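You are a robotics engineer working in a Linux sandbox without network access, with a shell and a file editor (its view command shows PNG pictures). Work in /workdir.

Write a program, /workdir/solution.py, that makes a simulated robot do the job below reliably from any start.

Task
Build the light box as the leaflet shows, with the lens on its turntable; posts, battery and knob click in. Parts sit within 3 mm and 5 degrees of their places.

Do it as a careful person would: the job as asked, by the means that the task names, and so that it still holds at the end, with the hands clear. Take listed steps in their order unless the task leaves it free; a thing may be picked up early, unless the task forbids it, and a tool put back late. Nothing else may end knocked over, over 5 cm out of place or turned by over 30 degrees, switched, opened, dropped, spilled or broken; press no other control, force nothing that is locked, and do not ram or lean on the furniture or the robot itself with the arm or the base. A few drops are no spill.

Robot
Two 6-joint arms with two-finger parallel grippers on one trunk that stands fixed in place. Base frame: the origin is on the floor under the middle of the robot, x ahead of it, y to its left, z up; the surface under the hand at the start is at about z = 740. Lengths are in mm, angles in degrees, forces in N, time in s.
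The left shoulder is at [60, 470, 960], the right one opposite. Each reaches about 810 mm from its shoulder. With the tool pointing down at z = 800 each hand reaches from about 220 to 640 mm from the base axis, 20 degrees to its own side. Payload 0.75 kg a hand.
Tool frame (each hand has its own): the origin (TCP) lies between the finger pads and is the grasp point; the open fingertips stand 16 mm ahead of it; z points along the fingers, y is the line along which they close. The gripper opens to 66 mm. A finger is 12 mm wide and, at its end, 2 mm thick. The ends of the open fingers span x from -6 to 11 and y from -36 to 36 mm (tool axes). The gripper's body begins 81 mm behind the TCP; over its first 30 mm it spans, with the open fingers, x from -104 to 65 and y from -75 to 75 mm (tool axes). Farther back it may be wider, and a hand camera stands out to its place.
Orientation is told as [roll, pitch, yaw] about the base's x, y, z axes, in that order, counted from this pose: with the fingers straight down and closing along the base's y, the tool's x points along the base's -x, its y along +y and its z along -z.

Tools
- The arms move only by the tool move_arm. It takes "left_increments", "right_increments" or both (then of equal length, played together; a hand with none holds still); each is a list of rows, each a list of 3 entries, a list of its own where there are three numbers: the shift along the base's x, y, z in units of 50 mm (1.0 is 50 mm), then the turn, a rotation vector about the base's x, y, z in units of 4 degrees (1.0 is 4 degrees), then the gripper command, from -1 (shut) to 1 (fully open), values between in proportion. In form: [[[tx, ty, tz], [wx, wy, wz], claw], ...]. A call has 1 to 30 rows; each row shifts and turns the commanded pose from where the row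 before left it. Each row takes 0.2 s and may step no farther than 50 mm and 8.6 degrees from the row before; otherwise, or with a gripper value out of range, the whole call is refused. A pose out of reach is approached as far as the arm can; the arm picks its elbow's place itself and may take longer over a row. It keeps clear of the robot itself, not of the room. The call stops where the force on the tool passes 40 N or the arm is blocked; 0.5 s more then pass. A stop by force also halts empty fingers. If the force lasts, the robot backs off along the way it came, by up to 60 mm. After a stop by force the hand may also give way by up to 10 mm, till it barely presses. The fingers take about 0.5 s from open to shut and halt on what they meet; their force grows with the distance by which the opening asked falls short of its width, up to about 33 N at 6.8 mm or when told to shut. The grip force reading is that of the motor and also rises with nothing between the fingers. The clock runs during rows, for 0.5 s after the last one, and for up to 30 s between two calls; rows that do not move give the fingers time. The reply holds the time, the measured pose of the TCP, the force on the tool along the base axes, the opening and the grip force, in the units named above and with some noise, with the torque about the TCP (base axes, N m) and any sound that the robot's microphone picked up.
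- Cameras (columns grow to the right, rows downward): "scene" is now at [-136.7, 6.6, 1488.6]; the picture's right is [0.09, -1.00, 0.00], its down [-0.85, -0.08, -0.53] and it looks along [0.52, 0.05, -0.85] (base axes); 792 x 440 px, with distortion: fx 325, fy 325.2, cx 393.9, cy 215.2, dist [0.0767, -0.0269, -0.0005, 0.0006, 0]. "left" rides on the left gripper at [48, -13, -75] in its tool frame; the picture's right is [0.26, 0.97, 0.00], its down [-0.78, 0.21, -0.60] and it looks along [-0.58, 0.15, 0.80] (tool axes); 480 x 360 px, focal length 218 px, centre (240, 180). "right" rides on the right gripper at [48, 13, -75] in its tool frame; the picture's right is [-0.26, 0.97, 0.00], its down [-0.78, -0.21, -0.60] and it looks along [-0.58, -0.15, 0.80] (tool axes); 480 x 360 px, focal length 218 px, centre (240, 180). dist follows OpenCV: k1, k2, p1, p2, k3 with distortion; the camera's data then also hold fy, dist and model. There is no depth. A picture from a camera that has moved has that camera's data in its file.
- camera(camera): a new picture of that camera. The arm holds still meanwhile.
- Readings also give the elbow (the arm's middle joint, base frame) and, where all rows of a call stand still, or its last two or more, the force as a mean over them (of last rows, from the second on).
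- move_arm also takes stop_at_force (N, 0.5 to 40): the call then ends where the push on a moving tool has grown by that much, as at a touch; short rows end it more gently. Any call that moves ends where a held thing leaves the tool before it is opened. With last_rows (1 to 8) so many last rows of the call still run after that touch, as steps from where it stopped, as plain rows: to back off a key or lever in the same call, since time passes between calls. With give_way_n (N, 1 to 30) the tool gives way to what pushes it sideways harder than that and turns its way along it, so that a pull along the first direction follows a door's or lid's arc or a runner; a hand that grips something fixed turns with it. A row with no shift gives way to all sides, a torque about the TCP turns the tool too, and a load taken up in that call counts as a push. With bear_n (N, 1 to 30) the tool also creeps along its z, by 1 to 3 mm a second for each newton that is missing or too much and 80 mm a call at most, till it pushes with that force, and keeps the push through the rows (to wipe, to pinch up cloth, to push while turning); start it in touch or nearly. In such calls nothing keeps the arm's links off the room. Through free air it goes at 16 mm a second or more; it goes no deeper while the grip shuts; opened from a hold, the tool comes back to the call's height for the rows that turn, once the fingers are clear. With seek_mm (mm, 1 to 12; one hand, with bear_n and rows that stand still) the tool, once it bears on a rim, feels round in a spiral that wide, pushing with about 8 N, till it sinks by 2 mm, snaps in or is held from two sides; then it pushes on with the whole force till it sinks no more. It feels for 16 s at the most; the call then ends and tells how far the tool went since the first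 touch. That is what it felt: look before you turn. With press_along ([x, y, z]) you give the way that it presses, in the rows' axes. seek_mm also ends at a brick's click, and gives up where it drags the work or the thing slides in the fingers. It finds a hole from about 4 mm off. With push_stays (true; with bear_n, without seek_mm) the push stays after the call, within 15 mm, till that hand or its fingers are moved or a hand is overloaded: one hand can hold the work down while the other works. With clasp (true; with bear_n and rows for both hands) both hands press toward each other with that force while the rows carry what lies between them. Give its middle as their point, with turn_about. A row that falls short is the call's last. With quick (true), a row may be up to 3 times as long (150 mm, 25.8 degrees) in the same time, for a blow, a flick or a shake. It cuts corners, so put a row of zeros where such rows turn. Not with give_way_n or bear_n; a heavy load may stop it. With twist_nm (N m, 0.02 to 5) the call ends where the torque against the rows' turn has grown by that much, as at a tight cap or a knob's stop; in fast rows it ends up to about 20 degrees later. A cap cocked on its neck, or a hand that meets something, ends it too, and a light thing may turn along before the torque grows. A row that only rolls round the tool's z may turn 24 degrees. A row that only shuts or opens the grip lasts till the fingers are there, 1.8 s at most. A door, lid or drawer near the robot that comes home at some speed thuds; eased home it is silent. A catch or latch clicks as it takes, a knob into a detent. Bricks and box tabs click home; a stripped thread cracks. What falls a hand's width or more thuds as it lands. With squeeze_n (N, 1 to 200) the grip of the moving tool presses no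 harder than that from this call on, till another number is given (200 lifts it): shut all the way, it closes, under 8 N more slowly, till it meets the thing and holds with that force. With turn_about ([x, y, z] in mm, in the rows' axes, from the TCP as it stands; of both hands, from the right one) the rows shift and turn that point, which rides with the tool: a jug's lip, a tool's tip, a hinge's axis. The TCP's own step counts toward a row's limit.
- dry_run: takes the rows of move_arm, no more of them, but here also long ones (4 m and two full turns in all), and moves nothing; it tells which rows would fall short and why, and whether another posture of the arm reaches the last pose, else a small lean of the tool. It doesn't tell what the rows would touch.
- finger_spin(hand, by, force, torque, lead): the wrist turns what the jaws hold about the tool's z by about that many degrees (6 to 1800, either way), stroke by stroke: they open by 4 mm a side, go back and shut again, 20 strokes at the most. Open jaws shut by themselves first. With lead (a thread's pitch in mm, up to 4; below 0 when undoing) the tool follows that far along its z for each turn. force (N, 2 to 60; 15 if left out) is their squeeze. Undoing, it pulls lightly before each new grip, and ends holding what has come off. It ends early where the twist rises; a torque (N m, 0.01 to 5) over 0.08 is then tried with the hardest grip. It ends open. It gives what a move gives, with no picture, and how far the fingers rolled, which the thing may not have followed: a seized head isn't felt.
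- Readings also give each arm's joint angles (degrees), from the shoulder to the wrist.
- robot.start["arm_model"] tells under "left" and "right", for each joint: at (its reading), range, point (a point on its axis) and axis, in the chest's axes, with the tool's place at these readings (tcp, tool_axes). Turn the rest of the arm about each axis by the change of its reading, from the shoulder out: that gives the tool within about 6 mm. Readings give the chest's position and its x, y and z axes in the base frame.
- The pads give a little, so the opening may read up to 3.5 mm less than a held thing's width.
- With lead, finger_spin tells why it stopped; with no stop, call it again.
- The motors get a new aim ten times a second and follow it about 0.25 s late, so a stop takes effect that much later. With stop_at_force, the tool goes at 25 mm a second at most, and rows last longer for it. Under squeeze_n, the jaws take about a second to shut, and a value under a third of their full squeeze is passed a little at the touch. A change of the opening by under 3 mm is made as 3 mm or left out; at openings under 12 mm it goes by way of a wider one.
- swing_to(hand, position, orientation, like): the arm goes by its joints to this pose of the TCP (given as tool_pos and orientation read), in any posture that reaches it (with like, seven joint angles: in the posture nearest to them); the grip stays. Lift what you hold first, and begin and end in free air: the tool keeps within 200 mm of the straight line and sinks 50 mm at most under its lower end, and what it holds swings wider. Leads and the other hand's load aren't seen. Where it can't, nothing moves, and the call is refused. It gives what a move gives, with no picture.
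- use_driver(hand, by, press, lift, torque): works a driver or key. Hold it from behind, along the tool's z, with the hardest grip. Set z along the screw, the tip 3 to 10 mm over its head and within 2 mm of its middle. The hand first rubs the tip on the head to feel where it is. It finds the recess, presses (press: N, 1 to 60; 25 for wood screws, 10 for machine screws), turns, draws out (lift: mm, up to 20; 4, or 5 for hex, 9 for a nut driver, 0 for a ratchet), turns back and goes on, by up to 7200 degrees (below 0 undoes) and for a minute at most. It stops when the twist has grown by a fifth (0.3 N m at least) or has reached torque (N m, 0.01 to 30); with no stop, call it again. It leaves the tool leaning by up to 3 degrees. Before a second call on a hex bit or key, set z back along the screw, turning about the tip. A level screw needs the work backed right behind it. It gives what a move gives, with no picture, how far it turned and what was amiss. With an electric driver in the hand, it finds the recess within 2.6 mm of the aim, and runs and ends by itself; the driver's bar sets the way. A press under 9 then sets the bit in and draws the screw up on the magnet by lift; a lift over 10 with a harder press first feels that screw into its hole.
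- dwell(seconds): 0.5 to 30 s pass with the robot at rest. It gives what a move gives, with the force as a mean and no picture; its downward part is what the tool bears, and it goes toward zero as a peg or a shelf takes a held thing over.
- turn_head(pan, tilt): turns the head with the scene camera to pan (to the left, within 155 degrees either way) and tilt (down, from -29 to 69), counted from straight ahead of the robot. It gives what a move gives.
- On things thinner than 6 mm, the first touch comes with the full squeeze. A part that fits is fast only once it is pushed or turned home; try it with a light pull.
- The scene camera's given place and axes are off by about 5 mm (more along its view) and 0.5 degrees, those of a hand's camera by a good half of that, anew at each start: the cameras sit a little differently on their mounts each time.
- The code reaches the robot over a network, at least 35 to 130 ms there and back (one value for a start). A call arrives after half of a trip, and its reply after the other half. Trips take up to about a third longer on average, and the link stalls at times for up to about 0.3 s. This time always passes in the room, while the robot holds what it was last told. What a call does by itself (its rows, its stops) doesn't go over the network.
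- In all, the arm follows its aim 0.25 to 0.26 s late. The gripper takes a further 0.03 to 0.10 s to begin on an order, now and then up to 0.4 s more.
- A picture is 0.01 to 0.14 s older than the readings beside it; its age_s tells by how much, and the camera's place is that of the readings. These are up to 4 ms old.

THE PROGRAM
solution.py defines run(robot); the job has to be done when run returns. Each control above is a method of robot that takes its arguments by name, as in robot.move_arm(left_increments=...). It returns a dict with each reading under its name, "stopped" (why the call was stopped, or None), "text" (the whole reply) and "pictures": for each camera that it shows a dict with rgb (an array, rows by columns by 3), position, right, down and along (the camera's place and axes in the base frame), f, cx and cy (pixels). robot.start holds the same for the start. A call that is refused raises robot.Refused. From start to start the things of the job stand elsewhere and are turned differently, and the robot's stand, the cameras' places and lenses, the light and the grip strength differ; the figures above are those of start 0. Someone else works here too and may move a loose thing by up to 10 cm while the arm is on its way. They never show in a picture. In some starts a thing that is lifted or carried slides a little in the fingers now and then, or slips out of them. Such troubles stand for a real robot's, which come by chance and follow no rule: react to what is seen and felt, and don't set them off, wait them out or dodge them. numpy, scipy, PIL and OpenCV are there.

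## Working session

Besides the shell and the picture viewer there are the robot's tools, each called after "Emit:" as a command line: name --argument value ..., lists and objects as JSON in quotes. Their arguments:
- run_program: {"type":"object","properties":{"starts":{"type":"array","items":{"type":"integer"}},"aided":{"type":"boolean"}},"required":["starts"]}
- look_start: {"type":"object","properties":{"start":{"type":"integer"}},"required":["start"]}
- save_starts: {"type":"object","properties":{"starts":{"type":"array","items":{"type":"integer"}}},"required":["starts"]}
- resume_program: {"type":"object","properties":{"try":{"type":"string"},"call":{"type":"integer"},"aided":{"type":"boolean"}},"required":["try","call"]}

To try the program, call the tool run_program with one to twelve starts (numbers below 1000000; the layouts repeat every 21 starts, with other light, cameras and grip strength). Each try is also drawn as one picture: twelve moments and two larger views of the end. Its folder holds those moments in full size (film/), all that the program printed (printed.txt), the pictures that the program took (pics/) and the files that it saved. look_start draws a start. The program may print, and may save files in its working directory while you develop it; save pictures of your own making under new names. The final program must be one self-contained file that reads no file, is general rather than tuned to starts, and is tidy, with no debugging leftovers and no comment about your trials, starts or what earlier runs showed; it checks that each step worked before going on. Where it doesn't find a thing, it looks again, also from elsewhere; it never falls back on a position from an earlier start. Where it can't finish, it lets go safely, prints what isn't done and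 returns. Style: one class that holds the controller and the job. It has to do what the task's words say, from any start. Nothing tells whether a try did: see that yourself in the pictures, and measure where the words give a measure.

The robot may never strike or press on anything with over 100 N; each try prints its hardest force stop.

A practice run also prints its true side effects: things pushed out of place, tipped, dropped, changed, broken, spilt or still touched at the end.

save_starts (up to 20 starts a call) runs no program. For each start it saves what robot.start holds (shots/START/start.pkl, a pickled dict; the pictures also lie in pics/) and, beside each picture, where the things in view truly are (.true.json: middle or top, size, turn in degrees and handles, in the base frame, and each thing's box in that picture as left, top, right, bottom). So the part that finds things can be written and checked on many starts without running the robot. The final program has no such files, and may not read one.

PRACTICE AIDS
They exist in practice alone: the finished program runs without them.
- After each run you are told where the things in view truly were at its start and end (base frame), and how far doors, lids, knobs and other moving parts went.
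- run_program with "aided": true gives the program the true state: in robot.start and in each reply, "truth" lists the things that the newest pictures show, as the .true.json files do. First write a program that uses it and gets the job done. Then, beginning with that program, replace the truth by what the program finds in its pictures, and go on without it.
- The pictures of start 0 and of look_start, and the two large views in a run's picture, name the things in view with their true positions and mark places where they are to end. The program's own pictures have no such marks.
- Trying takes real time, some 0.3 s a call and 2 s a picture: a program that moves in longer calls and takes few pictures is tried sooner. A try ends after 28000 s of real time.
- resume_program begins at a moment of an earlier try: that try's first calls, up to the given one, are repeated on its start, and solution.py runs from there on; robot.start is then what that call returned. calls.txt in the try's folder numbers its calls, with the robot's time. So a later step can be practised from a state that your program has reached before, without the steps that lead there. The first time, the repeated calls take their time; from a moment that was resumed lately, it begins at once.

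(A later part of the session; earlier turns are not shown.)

```bash
cd /workdir; ls; wc -l src/*.py; awk 'length>120 {print FILENAME":"FNR": "length}' src/*.py; cat build.sh; ls runs | tail -5
```

```text
build.sh
cl.sh
dev
lg.sh
pics
runs
sheet.py
shots
solution.py
src
start0
tab.py
truths.txt
   342 src/1_geometry.py
   203 src/2_kit.py
   152 src/3_pictures.py
   369 src/4_belief.py
   382 src/5_planning.py
   161 src/6_moving.py
   708 src/7_job.py
  2317 total
src/1_geometry.py:145: 124
src/1_geometry.py:220: 122
src/2_kit.py:95: 128
src/2_kit.py:104: 121
src/2_kit.py:108: 122
src/2_kit.py:128: 124
src/3_pictures.py:65: 131
src/3_pictures.py:81: 127
src/3_pictures.py:143: 125
src/4_belief.py:74: 128
src/4_belief.py:105: 122
src/4_belief.py:179: 122
src/4_belief.py:244: 125
src/4_belief.py:259: 125
src/4_belief.py:265: 124
src/4_belief.py:290: 131
src/4_belief.py:341: 126
src/4_belief.py:360: 127
src/5_planning.py:85: 128
src/5_planning.py:100: 124
src/5_planning.py:110: 121
src/5_planning.py:116: 121
src/5_planning.py:117: 123
src/5_planning.py:134: 129
src/5_planning.py:177: 122
src/5_planning.py:199: 130
src/5_planning.py:222: 121
src/5_planning.py:267: 130
src/5_planning.py:381: 143
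src/6_moving.py:102: 122
src/7_job.py:15: 128
src/7_job.py:22: 143
src/7_job.py:38: 123
src/7_job.py:63: 127
src/7_job.py:76: 123
src/7_job.py:77: 128
src/7_job.py:89: 126
src/7_job.py:92: 128
src/7_job.py:108: 134
src/7_job.py:120: 143
src/7_job.py:286: 125
src/7_job.py:335: 125
src/7_job.py:561: 134
src/7_job.py:567: 145
src/7_job.py:571: 123
src/7_job.py:676: 128
#!/bin/bash
# build.sh            -> final;  build.sh dev [stop_at] [state.pkl]
cd /workdir; cat src/*.py > solution.py
if [ "$1" = dev ]; then cat dev/devlog.py >> solution.py; echo "STOP_AT = ${2:-99}" >> solution.py
  if [ -n "$3" ]; then n=$(basename $3 .pkl); n=${n##*_}; echo "RESUME = (int('$n'), '$(base64 -w0 $3)')" >> solution.py; echo resume at call $n; fi
fi
[ -n "$EXTRA" ] && cat $EXTRA >> solution.py
python3 -c "import runpy; runpy.run_path('solution.py')" && wc -l solution.py
027_start165
027_start166
027_start177
028_start163
029_start163
```

```bash
cd /workdir; awk 'length>120 {print FILENAME":"FNR": "$0}' src/*.py
```

```text
src/1_geometry.py:145:     return (UPPER_ARM * np.sin((q[..., 1] + ELBOW_KINK) * RAD) + FOREARM * np.sin((q[..., 1] + q[..., 2]) * RAD))[..., None]
src/1_geometry.py:220:             for point in np.linspace(corners[a], corners[b], 101)[np.linspace(100 * first, 100 * last, count, dtype=int)]:
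src/2_kit.py:95:                 feet=grid([-SPAN, SPAN], [0], [0]), play=2.4, precision=1.8, convincing=0.66, patience=4, nearest=170, slope=30,
src/2_kit.py:104:                 feet=grid([-87, 87], [0], [0]), play=1.3, shove=0, grooved=True, drops=[0, 18, 36], under=POST, **traits)
src/2_kit.py:108:                  [circle(29, 24), circle(29, 13.5, -Z), barrel(29, 13.5, 24), circle(17.5, 0.3, -Z), barrel(17.5, 0, 13)],
src/2_kit.py:128:             entry=16.0, clicks=True, rise=40.0, feet=grid([0], [0], [-16]), sights=grid([-11, 11], [-11, 11], [-20, 0, 30]))
src/3_pictures.py:65:     return np.select([expected == PLAIN, expected == HUED], [size, size * np.clip(2 * hue, -1, 1)], expected * difference.mean(-1))
src/3_pictures.py:81:     strength = contrast(profile[:, 5:-3, :3] - profile[:, 3:-5, :3], profile[:, 8:, 3] - profile[:, :-8, 3], expected[:, None])
src/3_pictures.py:143:         return np.clip(3 * chroma @ aim / dot(aim, aim) - 0.6, 0, 1) * np.clip((unit(chroma) @ unit(aim) - 0.85) / 0.1, 0, 1)
src/4_belief.py:74:         node = Record(name=name, parent=parent, T=T, at=slice(at, at + 6), arm=None, solids=None, tint=None, fast=False, lean=0)
src/4_belief.py:105:         return np.maximum(top_of(BOARD_SOLIDS, points), top_of(DECK_SOLIDS[:2], points[..., :2] @ T[:2, :2].T + T[:2, 3]))
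src/4_belief.py:179:         """Takes a picture and fits the deck and some bodies to it. Gives the view with each body's share of edges met."""
src/4_belief.py:244:             if bold.met > max(match.met + 0.1, 0.85 if body is self.deck else 0.6) and bold.count > max(match.count + 4, 25):
src/4_belief.py:259:         """Tells the battery's sides apart by its outline, its ends by the label and the seam, and its faces by the label."""
src/4_belief.py:265:             seam = max(abs(rows[k - 3] + rows[k + 3] - 2 * rows[k]) - abs(rows[k - 3] - rows[k + 3]) for k in range(19, 28))
src/4_belief.py:290:         placed += [(base.T, base.solids[1:] * [1, 1, 0, 1, 1, 0, 1] + [0, 0, -8, 0, 0, 12, 0]) for base in (self.deck, self.board)]
src/4_belief.py:341:         """The pose of a fallen post near some spots. Its edges are tried round dark patches, which may be its foot, and round
src/4_belief.py:360:                 poses = self.fallen(foot + put(spin(Z, yaw), grid(np.arange(69, 88, 3), np.arange(-8, 9, 2), [0]))[:, :2], yaw)
src/5_planning.py:85:         raised = between + 1.3 * scale * (self.random.normal(size=(count, 6)) * [12, 14, 14, 16, 16, 12] + [0, -20, 0, 0, 0, 0])
src/5_planning.py:100:             gaps[alive] = np.minimum(gaps[alive], leeway + self.clearance(arm, self.solve(arm, T[alive]), gap[alive], room))
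src/5_planning.py:110:         costs[open_] += self.crowding(arm, tools[open_], np.broadcast_to(widths, costs.shape)[open_], rise, room, leeway)
src/5_planning.py:116:         return [sort.costs + np.min([self.access(arm, sort, shift(z=drop) @ self.deck.T @ place, sort.grips, sort.widths,
src/5_planning.py:117:                                                  sort.entry + HOVER - drop, room)[0] + drop / 6 for drop in sort.drops], 0)
src/5_planning.py:134:         keep = np.argsort(costs + self.random.uniform(0, 1, len(costs)))[:min(3600 // len(sort.turns), np.isfinite(costs).sum())]
src/5_planning.py:177:             gap = np.minimum(self.clearance(arm, giving, WIDEST, room, load), self.clearance(taker, taking, WIDEST, room))
src/5_planning.py:199:             self.access(arm, sort, T, sort.grips, sort.widths, sort.rise, room, min(self.setbacks / 2, 2)) for arm in self.arms]))
src/5_planning.py:222:         return plan if plan and plan.cost < 9 else best_of([plan] + [self.plan_pick(part, finals) for part in parts[:2]])
src/5_planning.py:267:             costs = self.reach_cost(arm, around, rise) + self.crowding(arm, around, np.full(len(around), 2 * size[1]), rise, room)
src/5_planning.py:381:         return None if best is None else Record(arm=arm, q=q[best], cost=cost, along=unit(middle - put(tools[best], [arm.camera.T[:3, 3]])[0]))
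src/6_moving.py:102:             if norm(np.cross(self.steer(arm, frame(-back * heading) @ T, heading, points, 0.55), heading)).max() < within:
src/7_job.py:15:         poses = each(frame(grid(np.arange(320, 660, 6), np.arange(-300, 240, 6), [DECK_HEIGHT])), spin(Z, np.arange(-9, 10, 3)))
src/7_job.py:22:             inside, outside = (sample(brightness, project(view, put(inv(self.world(self.head)) @ poses, border[:, :3] + by * border[:, 9:12])))
src/7_job.py:38:             spot = self.viewpoint(arm, put(self.deck.T, DECK_EDGES[::6, :3] + Z), unlike=sides, nearest=nearest, margin=50)
src/7_job.py:63:         spots = spots[sum((norm(spots - place) < 30 for other, place in self.illusions if other is sort), 0 * spots[:, 0]) < 2]
src/7_job.py:76:         spread = [7, 7, 0.4, 0.3, 0.3, 12] if sort is BATTERY else [4, 4, 0.4, 0.3, 0.3, 8 if len(sort.turns) < 9 else 0.1]
src/7_job.py:77:         self.doubt(part, spread + (len(sort.turns) < 9) * part.lean * LEAN, inv(T) @ frame(put(T, [sort.middle])[0]), anew=True)
src/7_job.py:89:         """Has a free hand look at points from the best place for it, unlike the sides seen so far. Gives the view, if any."""
src/7_job.py:92:             spot = best_of(self.viewpoint(arm, points, unlike=sides, **wishes) for arm in arms or self.arms if arm.load is None)
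src/7_job.py:108:         """Looks for a missing part with the head, then from near by, first of all where it was let go. Tells whether it was found."""
src/7_job.py:120:             if view := self.inspect(put(self.board.T, patch), sides=sides if place is places[0] else [], nearest=220 if sort is POST else 170):
src/7_job.py:286:         return min(self.access(arm, sort, T, sort.grips, sort.widths, sort.rise, room, -1)[0].min() for arm in self.arms) < 6
src/7_job.py:335:             jammed = norm((self.footing(part)[0] - start)[:2, 3]) < meant / 3 - 3 and self.way_of_deck(NEAREST_DECK)[0] < -20
src/7_job.py:561:         return np.array([norm(error[:2]), error[2], norm(error[3:5] if len(sort.turns) > 9 else error[3:])]), place @ sort.turns[best]
src/7_job.py:567:             if not part.sure and (view := self.inspect(self.outline(part), part, sides=sides, nearest=part.kind.nearest, slope=part.kind.slope)):
src/7_job.py:571:         """Books a part that was let go as built in, if it is: it has clicked, has been felt to run down its grooves, or is
src/7_job.py:676:             view = self.inspect(put(self.deck.T, grid([-95, 0, 95], [-85, 0, 85], [80, 170])), *lying, sides=sides, nearest=240)
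```

```bash
cd /workdir; sed -n 1,200p src/7_job.py
```

```text
    # ------------------------------------------------------------ finding

    def survey(self):
        """Finds the deck and the parts, and learns the errors of arms and cameras."""
        for arm in self.arms:
            self.follow(arm, PARKED[None])
        self.find_deck()
        self.take_stock()
        for arm in self.arms:
            self.park(self.other(arm))
            self.calibrate(arm)

    def find_deck(self):
        """Finds the bright square of the deck with the head, wherever it stands."""
        poses = each(frame(grid(np.arange(320, 660, 6), np.arange(-300, 240, 6), [DECK_HEIGHT])), spin(Z, np.arange(-9, 10, 3)))
        border = rim(-110, 110, -110, 110, 0, step=30)
        before, cov = self.deck.T, self.cov.copy()
        for pan, tilt in ((0, 45), (10, 52), (-10, 40)):
            self.robot.turn_head(pan=pan, tilt=tilt)
            view = self.take_picture()
            brightness = cv2.GaussianBlur(view.image.mean(2), (0, 0), 1)
            inside, outside = (sample(brightness, project(view, put(inv(self.world(self.head)) @ poses, border[:, :3] + by * border[:, 9:12])))
                               for by in (-7, 7))
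            self.deck.T = poses[(np.clip(inside - outside, -20, 14) + inside / 25).mean(1).argmax()]
            self.doubt(self.deck, [8, 8, 1.5, 0.05, 0.05, 2], anew=True)
            if self.fit(view, self.deck, 0.6):
                self.board.T = self.deck.T
                self.cov[self.board.at] = self.cov[self.deck.at]
                self.cov[:, self.board.at] = self.cov[:, self.deck.at]
                return
        self.deck.T, self.cov = before, cov
        raise RuntimeError("the deck is not to be seen")

    def calibrate(self, arm):
        """Looks at the deck and the fingers from several sides."""
        sides, good = [], 0
        for nearest in (230, 200, 170, 170, 200, 230):
            spot = self.viewpoint(arm, put(self.deck.T, DECK_EDGES[::6, :3] + Z), unlike=sides, nearest=nearest, margin=50)
            self.travel(arm, spot.q)
            sides.append(spot.along)
            view = self.take_picture(arm)
            self.fit(view, arm.tool)
            self.mask_fingers(view)
            good += self.fit(view, self.deck, 0.6) > 0
            if good == 3:
                return
        raise RuntimeError(f"the {arm.name} camera doesn't see the deck")

    def loose(self, sort):
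        return [part for part in self.parts if part.kind is sort and part.place is None]

    def built(self, place):
        return next((part for part in self.parts if part.place is place), None)

    def forget(self, part):
        self.parts = [other for other in self.parts if other is not part]

    def missing(self, sort):
        return max(sum(other is sort for other, _ in STEPS) - sum(part.kind is sort for part in self.parts), 0)

    def spot(self, view, sort, spots=WORK_AREA, least=0.3):
        """Adds a part of a sort where a view shows one."""
        spots = spots[sum((norm(spots - place) < 30 for other, place in self.illusions if other is sort), 0 * spots[:, 0]) < 2]
        if sort.grooved or not len(spots):
            return None
        T, merit = self.detect_post(view, spots) if sort is POST else self.detect(view, sort, spots)
        if merit < least:
            return None
        if sort is POST:
            part = self.new_part(sort, T, FIXED)
            self.doubt(part, TOPPLED, frame(sort.middle))
            return part
        T, uneven = settled(sort, T, self.ground)
        part = self.new_part(sort, T, FIXED)
        part.lean = uneven * 7 * min(1, 40 / part.solids[0, 3:5].max())
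        spread = [7, 7, 0.4, 0.3, 0.3, 12] if sort is BATTERY else [4, 4, 0.4, 0.3, 0.3, 8 if len(sort.turns) < 9 else 0.1]
        self.doubt(part, spread + (len(sort.turns) < 9) * part.lean * LEAN, inv(T) @ frame(put(T, [sort.middle])[0]), anew=True)
        return part

    def take_stock(self):
        """Looks over the whole table with the head."""
        self.park(*[arm for arm in self.arms if arm.load is None])
        view = self.look()
        for sort in (LENS, BAR, BATTERY, KNOB, RAIL, TURNTABLE):
            for _ in range(self.missing(sort)):
                self.spot(view, sort)

    def inspect(self, points, *bodies, arms=None, sides=None, **wishes):
        """Has a free hand look at points from the best place for it, unlike the sides seen so far. Gives the view, if any."""
        sides = [] if sides is None else sides
        for _ in range(3 if len(points) else 0):
            spot = best_of(self.viewpoint(arm, points, unlike=sides, **wishes) for arm in arms or self.arms if arm.load is None)
            if spot is None:
                return None
            sides.append(spot.along)
            if (path := self.way_to(spot.arm, spot.q, (22, 14))) is not None:
                self.follow(spot.arm, path[1:])
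                self.set_gap(spot.arm, WIDEST)
                return self.look(spot.arm, *bodies)
        return None

    def outline(self, part):
        points = skin(part.solids[:1] + [0, 0, 0, 1.5, 1.5, 0, 0], 12)
        points = put(self.world(part), points[self.random.permutation(len(points))[:60]])
        return points[distance(points, self.room(part)) > -2] + 1.5 * Z

    def search(self, sort):
        """Looks for a missing part with the head, then from near by, first of all where it was let go. Tells whether it was found."""
        places, sides = SEARCH_PLACES[::-1 if sort is TURNTABLE or sort is LENS else 1], []
        if sort.name in self.released:
            last = self.released[sort.name]
            places = [last] * 3 + sorted(places, key=lambda place: norm(place - last))
        if sort.colour:
            self.take_stock()
        for place in [] if sort.grooved else places:
            if not self.missing(sort):
                break
            patch = grid(*[np.linspace(-1, 1, 5) * (100 if sort is POST else 60)] * 2, [0]) + np.r_[place, 0]
            patch[:, 2] = self.ground(patch) + 10
            if view := self.inspect(put(self.board.T, patch), sides=sides if place is places[0] else [], nearest=220 if sort is POST else 170):
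                self.spot(view, sort, WORK_AREA[norm(WORK_AREA - place) < 220])
        if not self.missing(sort):
            return True
        self.illusions = []
        for other, T in RACKED:
            if other is sort and all(norm((part.T - T)[:3, 3]) > 20 for part in self.loose(sort)):
                part = self.new_part(sort, T, [3, 3, 3, 2, 2, 4])
                part.racked, part.lean = True, 8
        return False

    def examine(self, part):
        """Measures a loose part from near by, from up to three sides, or gives it up as lost."""
        sort, sides, glimpsed = part.kind, [], False
        was = put(inv(self.board.T) @ self.world(part), [sort.middle])[0, :2]
        for least in (0.6, 0.55, 0.5):
            view = self.inspect(self.outline(part), sides=sides, nearest=110 + part.solids[0, 3:6].max() / 2)
            if view is None:
                break
            part.sure = (part.parent is self.deck or not sort.colour) and self.fit(view, part, least) > 0
            if not (part.sure or part.racked):
                self.forget(part)
                found = self.spot(view, sort, was + grid(*[np.arange(-24, 25, 1.5)] * 2), 0.5) if sort.colour else None
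                glimpsed |= found is not None
                found = found or self.spot(view, sort, was + grid(*[np.arange(-120, 121, 3)] * 2), 0.4)
                if found is None:
                    self.parts.append(part)
                    continue
                part = found
                if sort is BATTERY:
                    self.turn_battery(view, part)
                part.sure = self.fit(view, part, least) > 0
            if part.sure:
                return
        self.forget(part)
        self.illusions += [(sort, was)] * (1 if glimpsed else 2)

    def find(self, sort):
        """Makes sure of the loose parts of a sort."""
        for _ in range(5):
            found = not self.missing(sort) or self.search(sort)
            for part in self.loose(sort):
                if not part.sure:
                    self.examine(part)
            if not (found and self.missing(sort)):
                break
        if not self.loose(sort):
            raise RuntimeError(f"the {sort.name} is not to be found")

    # ------------------------------------------------------------ handling

    def holds(self, arm):
        return arm.gap > max(arm.width - 4.5, 0.6)

    def close_on(self, arm, part, grip, width):
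        """Closes a hand on a resting or held part."""
        def tool(back):
            return self.world(part) @ grip @ shift(z=-back)

        if not self.held(part):
            self.make_way(arm, [tool(0), tool(STAND_OFF), shift(z=part.kind.rise) @ tool(0)])
        self.set_gap(arm, opening(width))
        self.travel(arm, self.solve(arm, tool(STAND_OFF)))
        part.sure, was = False, part.T[:3, 3]
        seen = self.look(arm, part).met[0] > part.kind.convincing or self.setbacks > part.kind.patience
        if part.parent is self.board and not part.fast and (not seen or norm(part.T[:3, 3] - was) > 6):
            raise RuntimeError(f"the {part.name} is not where it was")
        part.fast = False
        heading = tool(0)[:3, 2]
        self.slide(arm, tool(34))
        self.settle(arm, tool(22), heading, [PAD], (opening(width) - width) / 4)
        if self.steer(arm, tool(0), heading, [PAD])[0] @ heading > 4:
            self.slide(arm, tool(STAND_OFF), 0, 15)
            raise RuntimeError(f"the fingers met something on their way to the {part.name}")
        arm.width = width
        self.set_gap(arm, 0)
        if not self.holds(arm) or arm.gap > width + 2:
            self.let_go(arm)
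            raise RuntimeError(f"the fingers did not close on the {part.name}")
        part.sure = True
```

```bash
cd /workdir; cp -r src /tmp/src_prewrap; cat dev/ed.py; sed -n 555,708p src/7_job.py
```

```text
def sub(p,*pairs):
    p='/workdir/src/'+[f for f in __import__('os').listdir('/workdir/src') if f.startswith(str(p))][0] if isinstance(p,int) else p
    s=open(p).read()
    for a,b in pairs:
        if isinstance(a,tuple):
            assert s.count(a[0])==1,(p,a,s.count(a[0])); i=s.index(a[0]); j=s.index(a[1],i+1) if a[1] else len(s); s=s[:i]+b+s[j:]
        else:
            assert s.count(a)==1,(p,a,s.count(a)); s=s.replace(a,b)
    open(p,'w').write(s)
    def miss(self, part, place):
        """How far a part lies from a place: on the level, upward, and turned. And the place's like turn for it."""
        sort = part.kind
        errors = untwist(frame(-sort.middle) @ inv(place @ sort.turns) @ part.T @ frame(sort.middle))
        best = norm(errors[:, 3:]).argmin()
        error = errors[best]
        return np.array([norm(error[:2]), error[2], norm(error[3:5] if len(sort.turns) > 9 else error[3:])]), place @ sort.turns[best]

    def measure(self, part):
        """Fits a part from where the hands stand, else from a better place."""
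        part.sure, sides = any([self.look(arm, part).met[0] for arm in self.arms]), []
        for _ in range(3):
            if not part.sure and (view := self.inspect(self.outline(part), part, sides=sides, nearest=part.kind.nearest, slope=part.kind.slope)):
                part.sure = bool(view.met[0])

    def confirm(self, part, place):
        """Books a part that was let go as built in, if it is: it has clicked, has been felt to run down its grooves, or is
        seen in place. One that has not clicked yet is pressed home first."""
        sort = part.kind
        if sort.clicks and not self.clicked:
            self.measure(part)
            if (self.miss(part, place)[0] < [3, 7, 6]).all():
                self.press_top(part)
                self.doubt(part, [0.3, 0.3, 1.5, 0.3, 0.3, 0.3])
        if not (self.clicked or sort.grooved):
            self.measure(part)
        miss, exact = self.miss(part, place)
        if self.clicked or sort.grooved or sort.clicks and part.sure and (miss < [2, 0.8, 3]).all():
            part.T, part.fast = exact, True
            self.doubt(part, [0.2, 0.2, 0.2, 0.1, 0.1, 0.3], anew=True)
        elif sort.clicks or not part.sure or (miss > [min(sort.precision + 0.25 * self.setbacks, 2.9), 2.9, 4]).any():
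            raise RuntimeError(f"the {part.name} is not home")
        part.place = place

    def holder(self):
        return next((arm for arm in self.arms if arm.load), None)

    def deliver(self, place, home=True):
        """Puts the load into a place if the grip allows it, and tells so; else changes the grip."""
        arm = self.holder()
        part, sort = arm.load, arm.load.kind
        for drop in sort.drops if home else [0]:
            cost, tool = self.access(arm, sort, shift(z=drop) @ self.deck.T @ place, inv(part.T)[None], arm.width,
                                     sort.entry + HOVER - drop, self.room(part), leeway=2)
            if cost[0] < 12:
                self.insert(arm, place, tool[0], home, drop)
                return True
        self.change_grip(arm, self.final_grips(part, place))
        return False

    def put_back(self):
        """Returns a load to where it was taken from."""
        for _ in range(3):
            arm = self.holder()
            if arm and not arm.load.racked:
                self.set_down(arm, self.board.T @ arm.load.origin)
            elif arm:
                self.deliver(inv(self.deck.T) @ self.board.T @ arm.load.origin, home=False)

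    def step(self, sort, place):
        """One step of the leaflet."""
        if self.holder() and (self.holder().load.kind is not sort or sort.colour and self.setbacks % 3 == 2):
            self.put_back()
        if sort is LENS and not self.holder():
            self.draw_deck(HANDY_DECK)
        for _ in range(6):
            if self.holder():
                part = self.holder().load
                if self.deliver(place):
                    return self.confirm(part, place)
            else:
                self.find(sort)
                parts = self.loose(sort)
                parts = [part for part in parts if norm((self.world(part) - self.deck.T @ place)[:2, 3]) < 25] or parts
                finals = self.final_grips(parts[0], place)
                strays, racked = ([part for part in parts if part.racked == flag] for flag in (False, True))
                if plan := self.plan_fetch(strays, finals) or self.plan_fetch(racked, finals):
                    self.pick(plan)
                elif sort.set_down:
                    self.rake(parts[0])
                else:
                    parts[0].sure = False
                    break
        raise RuntimeError(f"the {sort.name} can't be brought to its place")

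    def recover(self):
        """After trouble: finds out what the hands still hold, and gets them clear."""
        for arm in self.arms:
            self.rest(arm)
            part = arm.load
            if part and part.parent is not arm.tool:
                self.let_go(arm)
            elif part and not self.holds(arm):
                self.abandon(arm)
            elif part:
                heights = np.arange(0, 161, 10)
                q = self.solve(arm, shift(z=heights) @ self.aimed(arm))
                if height := heights[(self.clearance(arm, q, arm.gap, self.room(part), part) > 3).argmax()]:
                    self.rise(arm, height)

    def persist(self, action, *arguments, tries=9):
        """Tries an action till it works. Tells whether it did."""
        for self.setbacks in range(tries):
            try:
                if self.setbacks:
                    self.recover()
                action(*arguments)
                return True
            except (RuntimeError, InterruptedError, self.robot.Refused) as trouble:
                print(f"Trouble: {trouble}.")
        return False

    def review(self):
        """Looks over the finished work and strikes off what has come out of place."""
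        def astray(part):
            return (self.miss(part, part.place)[0] > [3, 3, 5]).any()

        lying, sides, seen = [part for part in self.parts if part.place is not None and not part.fast], [], False
        for part in lying:
            self.doubt(part, [1, 1, 1, 0.5, 0.5, 0.5])
        for _ in range(2):
            view = self.inspect(put(self.deck.T, grid([-95, 0, 95], [-85, 0, 85], [80, 170])), *lying, sides=sides, nearest=240)
            seen = seen | (np.array(view.met if view else [0] * len(lying)) > 0)
        for part, found in zip(lying, seen):
            if astray(part) or not found:
                part.T = self.miss(part, part.place)[1]
                self.doubt(part, [2, 2, 2, 1, 1, 1], anew=True)
                view = self.inspect(self.outline(part), part, nearest=part.kind.nearest)
                if view and view.met[0] and astray(part):
                    part.place = None

    def empty_hands(self):
        self.recover()
        self.put_back()

    def build(self):
        if self.persist(self.survey, tries=2):
            for _ in range(2):
                if not all(self.built(place) or self.persist(self.step, sort, place) for sort, place in STEPS):
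                    break
                self.persist(self.review, tries=2)
                if all(self.built(place) for _, place in STEPS):
                    break
            self.persist(self.empty_hands, tries=2)
            if not self.deck_is_back():
                self.persist(self.return_deck, tries=2)
                self.persist(self.review, tries=2)
            self.persist(self.park, *self.arms, tries=2)
        undone = [sort.name for sort, place in STEPS if not self.built(place)]
        print("Not done: " + ", ".join(undone) + "." if undone else "The light box is built.")


def run(robot):
    LightBoxBuilder(robot).build()
```

```bash
cd /workdir; sed -n 143,146p src/1_geometry.py; sed -n 216,222p src/1_geometry.py; sed -n 84,132p src/2_kit.py; sed -n 60,66p src/3_pictures.py; sed -n 78,82p src/3_pictures.py; sed -n 138,145p src/3_pictures.py; echo; for r in 72,75 103,106 178,180 242,246 258,266 288,291 340,343 358,361; do sed -n ${r}p src/4_belief.py; echo --; done; for r in 83,86 98,101 108,119 132,135 175,178 197,200 220,223 265,268 378,382; do sed -n ${r}p src/5_planning.py; echo --; done; sed -n 99,104p src/6_moving.py; sed -n 283,287p src/7_job.py; sed -n 333,337p src/7_job.py
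```

```text
def outreach(q):
    """How far the wrist stands out from the shoulder, which has to bear it."""
    return (UPPER_ARM * np.sin((q[..., 1] + ELBOW_KINK) * RAD) + FOREARM * np.sin((q[..., 1] + q[..., 2]) * RAD))[..., None]

        corners = (FINGER + [0, gap / 2, 0]) * [1, way, 1]
        inside = corners.mean(0) + [0, 10 * way, -10]
        for a, b, count, first, last in ((0, 1, 4, 0.2, 0.8), (1, 2, 14, 0.05, 0.9), (0, 3, 10, 0.04, 0.6)):
            along = unit(corners[b] - corners[a])
            for point in np.linspace(corners[a], corners[b], 101)[np.linspace(100 * first, 100 * last, count, dtype=int)]:
                rows.append(np.r_[point, along, along, unit(point - inside), DARKER])
    return np.array(rows)
                      zip(normals, normals[1:])]
    return edges


def beam(name, half_length, half_width, height, pins, **traits):
    holes = [circle(4.25, height, mark=BRIGHTER, hole=True, x=x) for x in (-SPAN, SPAN)]
    return kind(name, [block(-half_length, half_length, -half_width, half_width, 0, height)]
                + [drum(3, height - 1, height + 11, x) for x in pins],
                [box_edges(half_length, half_width, 0, height, 2.5, 9)] + holes,
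                [pinches(grid(np.arange(-48, 49, 12), [0], [10]), Y, 2 * half_width,
                         lambda at, way: (at[:, 0] / 25)**2 + (slant(way) / 60)**2)], 2, entry=11.0,
                feet=grid([-SPAN, SPAN], [0], [0]), play=2.4, precision=1.8, convincing=0.66, patience=4, nearest=170, slope=30,
                sights=grid([-105, -95, -50, 50, 95, 105], [-13, 13], [-12, 6]), **traits)


def panel(name, **traits):
    points = np.vstack([grid(np.arange(-72, 73, 12), [0], [125]), grid([-77, 77], [0], [35, 65, 95])])
    return kind(name, [block(-89, 89, -1.5, 1.5, 0, 137)], [box_edges(89, 1.5, 0, 137, 6, 6)],
                [pinches(points, Y, 3, lambda at, way: (at[:, 0] / 40)**2 + (slant(way) / 70)**2)], 2,
                entry=POST_HEIGHT, rise=150.0, nearest=170, sights=grid([-85, -45, 0, 45, 85], [-3, 3], [0, 30]),
                feet=grid([-87, 87], [0], [0]), play=1.3, shove=0, grooved=True, drops=[0, 18, 36], under=POST, **traits)


TURNTABLE = kind("turntable", [drum(29, 13.5, 24), drum(17.5, 0, 14)],
                 [circle(29, 24), circle(29, 13.5, -Z), barrel(29, 13.5, 24), circle(17.5, 0.3, -Z), barrel(17.5, 0, 13)],
                 [pinches([(0, 0, 19)], Y, 58, lambda at, way: (slant(way) / 40)**2)], 24,
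                 colour="dark", entry=11.0, set_down=True)
LENS = kind("lens", [drum(23.5, 0, 46)],
            [circle(23.5, 46, mark=CURVED), circle(24, 44.8, mark=DARKER), circle(24, 38.1, mark=BRIGHTER),
             barrel(24, 38.5, 44.5), barrel(24.25, 22, 34)],
            [pinches([(0, 0, 28), (0, 0, 36)], Y, 49, lambda at, way: (slant(way) / 40)**2)], 24,
            colour="red ring", under=TURNTABLE, entry=0.0, precision=1.5, set_down=True)
KNOB = kind("knob", [drum(11, 0, 18)], [circle(11, 18), circle(11, 0, -Z), barrel(11, 0, 18)],
            [pinches([(0, 0, 12)], Y, 22, lambda at, way: (slant(way) / 40)**2)], 24,
            colour="orange", entry=10.0, clicks=True, set_down=True)
BATTERY = kind("battery", [block(-28, 28, -13, 13, 0, 64)], battery_edges(),
               [pinches(grid([0], [0, -4], [18, 32, 46]), X, 56, lambda at, way: (at[:, 2] / 16 - 2)**2 - at[:, 1] / 4),
                pinches(grid([0], [0], [32, 50]), Y, 26, lambda at, way: (slant(way) / 60)**2),
                pinches(grid([-12, 0, 12], [-5], [32]), Z, 64, lambda at, way: 7 + np.abs(at[:, 0]) / 12)], 1,
               colour="green", entry=14.0, clicks=True, set_down=True, rise=35.0, rests=[spin(X, -90)])
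POST = kind("post", [block(-10, 10, -10, 10, 0, POST_HEIGHT), block(-6, 6, -6, 6, -16, 1),
                     drum(3.1, POST_HEIGHT - 1, POST_HEIGHT + 11)], post_edges(),
            [pinches(grid([0], [0], [45, 65, 85, 105, 120, 132]), Y, 20,
                     lambda at, way: ((at[:, 2] - 100) / 50)**2 + ((slant(way) - 50) / 35)**2)], 4,
            entry=16.0, clicks=True, rise=40.0, feet=grid([0], [0], [-16]), sights=grid([-11, 11], [-11, 11], [-20, 0, 30]))
# Held like this, a post hangs from the fingers as a stick with which to push things.
STICK_GRIPS = ((put(POST.grips, [PAD])[:, 0, 2] > 130) & (np.abs(slant(POST.grips[:, :3, 2]) - 52.5) < 3)
               & (POST.grips[:, 2, 0] < 0))
BACKDROP = panel("backdrop", tint="blue")


def contrast(difference, hue, expected):
    """The size of steps in colour and in a body's hue; below zero where they go against what is expected."""
    size = norm(difference) / np.sqrt(3)
    return np.select([expected == PLAIN, expected == HUED], [size, size * np.clip(2 * hue, -1, 1)], expected * difference.mean(-1))

    along = across[:, ::-1] * [1, -1]
    where = pixels[:, None] + offsets[:, None] * across[:, None]
    profile = sum(sample(view.layers, where + k * along[:, None]) for k in (-1, 0, 1)) / 3
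    strength = contrast(profile[:, 5:-3, :3] - profile[:, 3:-5, :3], profile[:, 8:, 3] - profile[:, :-8, 3], expected[:, None])
    before, here, after = strength[:, :-2], strength[:, 1:-1], strength[:, 2:]
    logs = np.log((view.image + 12) / (np.median(bright, 0) + 12))
    chroma = logs[..., :2] - logs[..., 1:]

    def hue(name):
        aim = np.array(HUES[name])
        return np.clip(3 * chroma @ aim / dot(aim, aim) - 0.6, 0, 1) * np.clip((unit(chroma) @ unit(aim) - 0.85) / 0.1, 0, 1)

    dark = np.clip(-logs.max(2) / 0.7, 0, 1)

        """A frame that hangs on another one and takes six numbers of the filter's state."""
        at = len(self.cov)
        node = Record(name=name, parent=parent, T=T, at=slice(at, at + 6), arm=None, solids=None, tint=None, fast=False, lean=0)
        vars(node).update(more)
--
        """Height of table, board, rack or deck under points in the board's frame."""
        T = inv(self.deck.T) @ self.board.T
        return np.maximum(top_of(BOARD_SOLIDS, points), top_of(DECK_SOLIDS[:2], points[..., :2] @ T[:2, :2].T + T[:2, 3]))

--
    def look(self, arm=None, *bodies):
        """Takes a picture and fits the deck and some bodies to it. Gives the view with each body's share of edges met."""
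        view = self.take_picture(arm)
--
        if match.met < (0.66 if self.held(body) else 0.88) and not body.fast:
            bold = self.match(view, body, T, cov + mishap)
            if bold.met > max(match.met + 0.1, 0.85 if body is self.deck else 0.6) and bold.count > max(match.count + 4, 25):
                self.cov[body.at, body.at] += mishap
                match, cov = bold, cov + mishap
--
    def turn_battery(self, view, part):
        """Tells the battery's sides apart by its outline, its ends by the label and the seam, and its faces by the label."""
        def marks_seen(T):
            way = np.sign(inv(T)[1, 3])
            points = grid(np.arange(4, 60, 0.5), [13 * way], np.arange(-20, 21, 2))[:, ::-1]
            face = np.log(sample(view.image.min(2), project(view, put(T, points))) + 30).reshape(-1, 21)
            rows, white = np.median(face, 1), face > np.median(face) + 0.35
            seam = max(abs(rows[k - 3] + rows[k + 3] - 2 * rows[k]) - abs(rows[k - 3] - rows[k + 3]) for k in range(19, 28))
            return 3 * (white[58:98].mean() - white[14:54].mean()) + min(seam, 0.2), white[58:98].mean() > 0.04, way
--
        mask, back = view.free.copy(), inv(self.world(view.camera))
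        placed = [(self.world(part), part.solids) for part in self.parts]
        placed += [(base.T, base.solids[1:] * [1, 1, 0, 1, 1, 0, 1] + [0, 0, -8, 0, 0, 12, 0]) for base in (self.deck, self.board)]
        for T, solids in placed:
--
    def detect_post(self, view, spots):
        """The pose of a fallen post near some spots. Its edges are tried round dark patches, which may be its foot, and round
        where it was let go."""
        to_camera = inv(self.world(view.camera)) @ self.board.T
--
            choices = []
            for yaw in np.arange(0, 360, 2):
                poses = self.fallen(foot + put(spin(Z, yaw), grid(np.arange(69, 88, 3), np.arange(-8, 9, 2), [0]))[:, :2], yaw)
                T = to_camera @ poses[len(poses) // 2]
--
        drawn = self.solve(arm, tools @ twist(self.random.normal(size=(count, 6)) * scale * [25, 25, 25, 12, 12, 12]))
        between = ends[0] + np.clip(self.random.uniform(-0.2, 1.2, (count, 1)), 0, 1) * (ends[1] - ends[0])
        raised = between + 1.3 * scale * (self.random.normal(size=(count, 6)) * [12, 14, 14, 16, 16, 12] + [0, -20, 0, 0, 0, 0])
        vias = self.random.permutation(np.vstack([drawn, raised]))
--
        gaps, alive = np.full(len(tools), 30.0), np.arange(len(tools))
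        for T, gap in stops:
            gaps[alive] = np.minimum(gaps[alive], leeway + self.clearance(arm, self.solve(arm, T[alive]), gap[alive], room))
            alive = np.flatnonzero(gaps > 0)
--
        costs += norm(self.solve(arm, tools)[..., 3::2]) / 150
        open_ = np.isfinite(costs)
        costs[open_] += self.crowding(arm, tools[open_], np.broadcast_to(widths, costs.shape)[open_], rise, room, leeway)
        return costs.min(0), tools[costs.argmin(0), np.arange(len(grips))]

    def final_grips(self, part, place):
        """For each arm, the cost of building the part in with each grip."""
        sort, room = part.kind, self.room(part)
        return [sort.costs + np.min([self.access(arm, sort, shift(z=drop) @ self.deck.T @ place, sort.grips, sort.widths,
                                                 sort.entry + HOVER - drop, room)[0] + drop / 6 for drop in sort.drops], 0)
                for arm in self.arms]

--
        open_ = np.flatnonzero(np.isfinite(costs) & ((np.minimum(above, beside) - sort.balls[:, 3]).min(1) > 9))
        costs = costs[open_] + self.crowding(arm, poses[open_] @ grip, np.full(len(open_), width), 30, room, 3)
        keep = np.argsort(costs + self.random.uniform(0, 1, len(costs)))[:min(3600 // len(sort.turns), np.isfinite(costs).sum())]
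        poses, costs = poses[open_][keep], costs[keep]
--
        def crowded(k):
            giving, taking = self.solve(arm, poses[k // len(grips)] @ grip), self.solve(taker, tools[k] @ shift(z=-20))
            gap = np.minimum(self.clearance(arm, giving, WIDEST, room, load), self.clearance(taker, taking, WIDEST, room))
            (a, a_radii), (b, b_radii) = self.balls(arm, giving, width), self.balls(taker, taking, width)
--
        sort, room, T = part.kind, self.room(part), self.world(part)
        costs, tools = (np.concatenate(column) for column in zip(*[
            self.access(arm, sort, T, sort.grips, sort.widths, sort.rise, room, min(self.setbacks / 2, 2)) for arm in self.arms]))

--
    def plan_fetch(self, parts, finals):
        plan = best_of(self.plan_pick(part, finals, direct_only=True) for part in parts)
        return plan if plan and plan.cost < 9 else best_of([plan] + [self.plan_pick(part, finals) for part in parts[:2]])

--
        def surcharge(k):
            around = each(near, tools[k])
            costs = self.reach_cost(arm, around, rise) + self.crowding(arm, around, np.full(len(around), 2 * size[1]), rise, room)
            return costs.reshape(len(near), -1).max(0)
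--
            return np.where(shares > 0, -4 * np.log(shares + 0.01), np.inf)

        best, cost = cheapest(costs, unseen, 128, 40)
        return None if best is None else Record(arm=arm, q=q[best], cost=cost, along=unit(middle - put(tools[best], [arm.camera.T[:3, 3]])[0]))

--
    def settle(self, arm, T, heading, points, within):
        """Steers toward T in short steps along a heading, till points of the tool lie near enough to their lines."""
        for back in (6, 4, 2, 0):
            if norm(np.cross(self.steer(arm, frame(-back * heading) @ T, heading, points, 0.55), heading)).max() < within:
                return


    def within_reach(self, part):
        sort, T, room = part.kind, self.world(part), self.room_at_rest(part)
        return min(self.access(arm, sort, T, sort.grips, sort.widths, sort.rise, room, -1)[0].min() for arm in self.arms) < 6

            if self.within_reach(part):
                break
            jammed = norm((self.footing(part)[0] - start)[:2, 3]) < meant / 3 - 3 and self.way_of_deck(NEAREST_DECK)[0] < -20
        self.put_back()
        if jammed:
```

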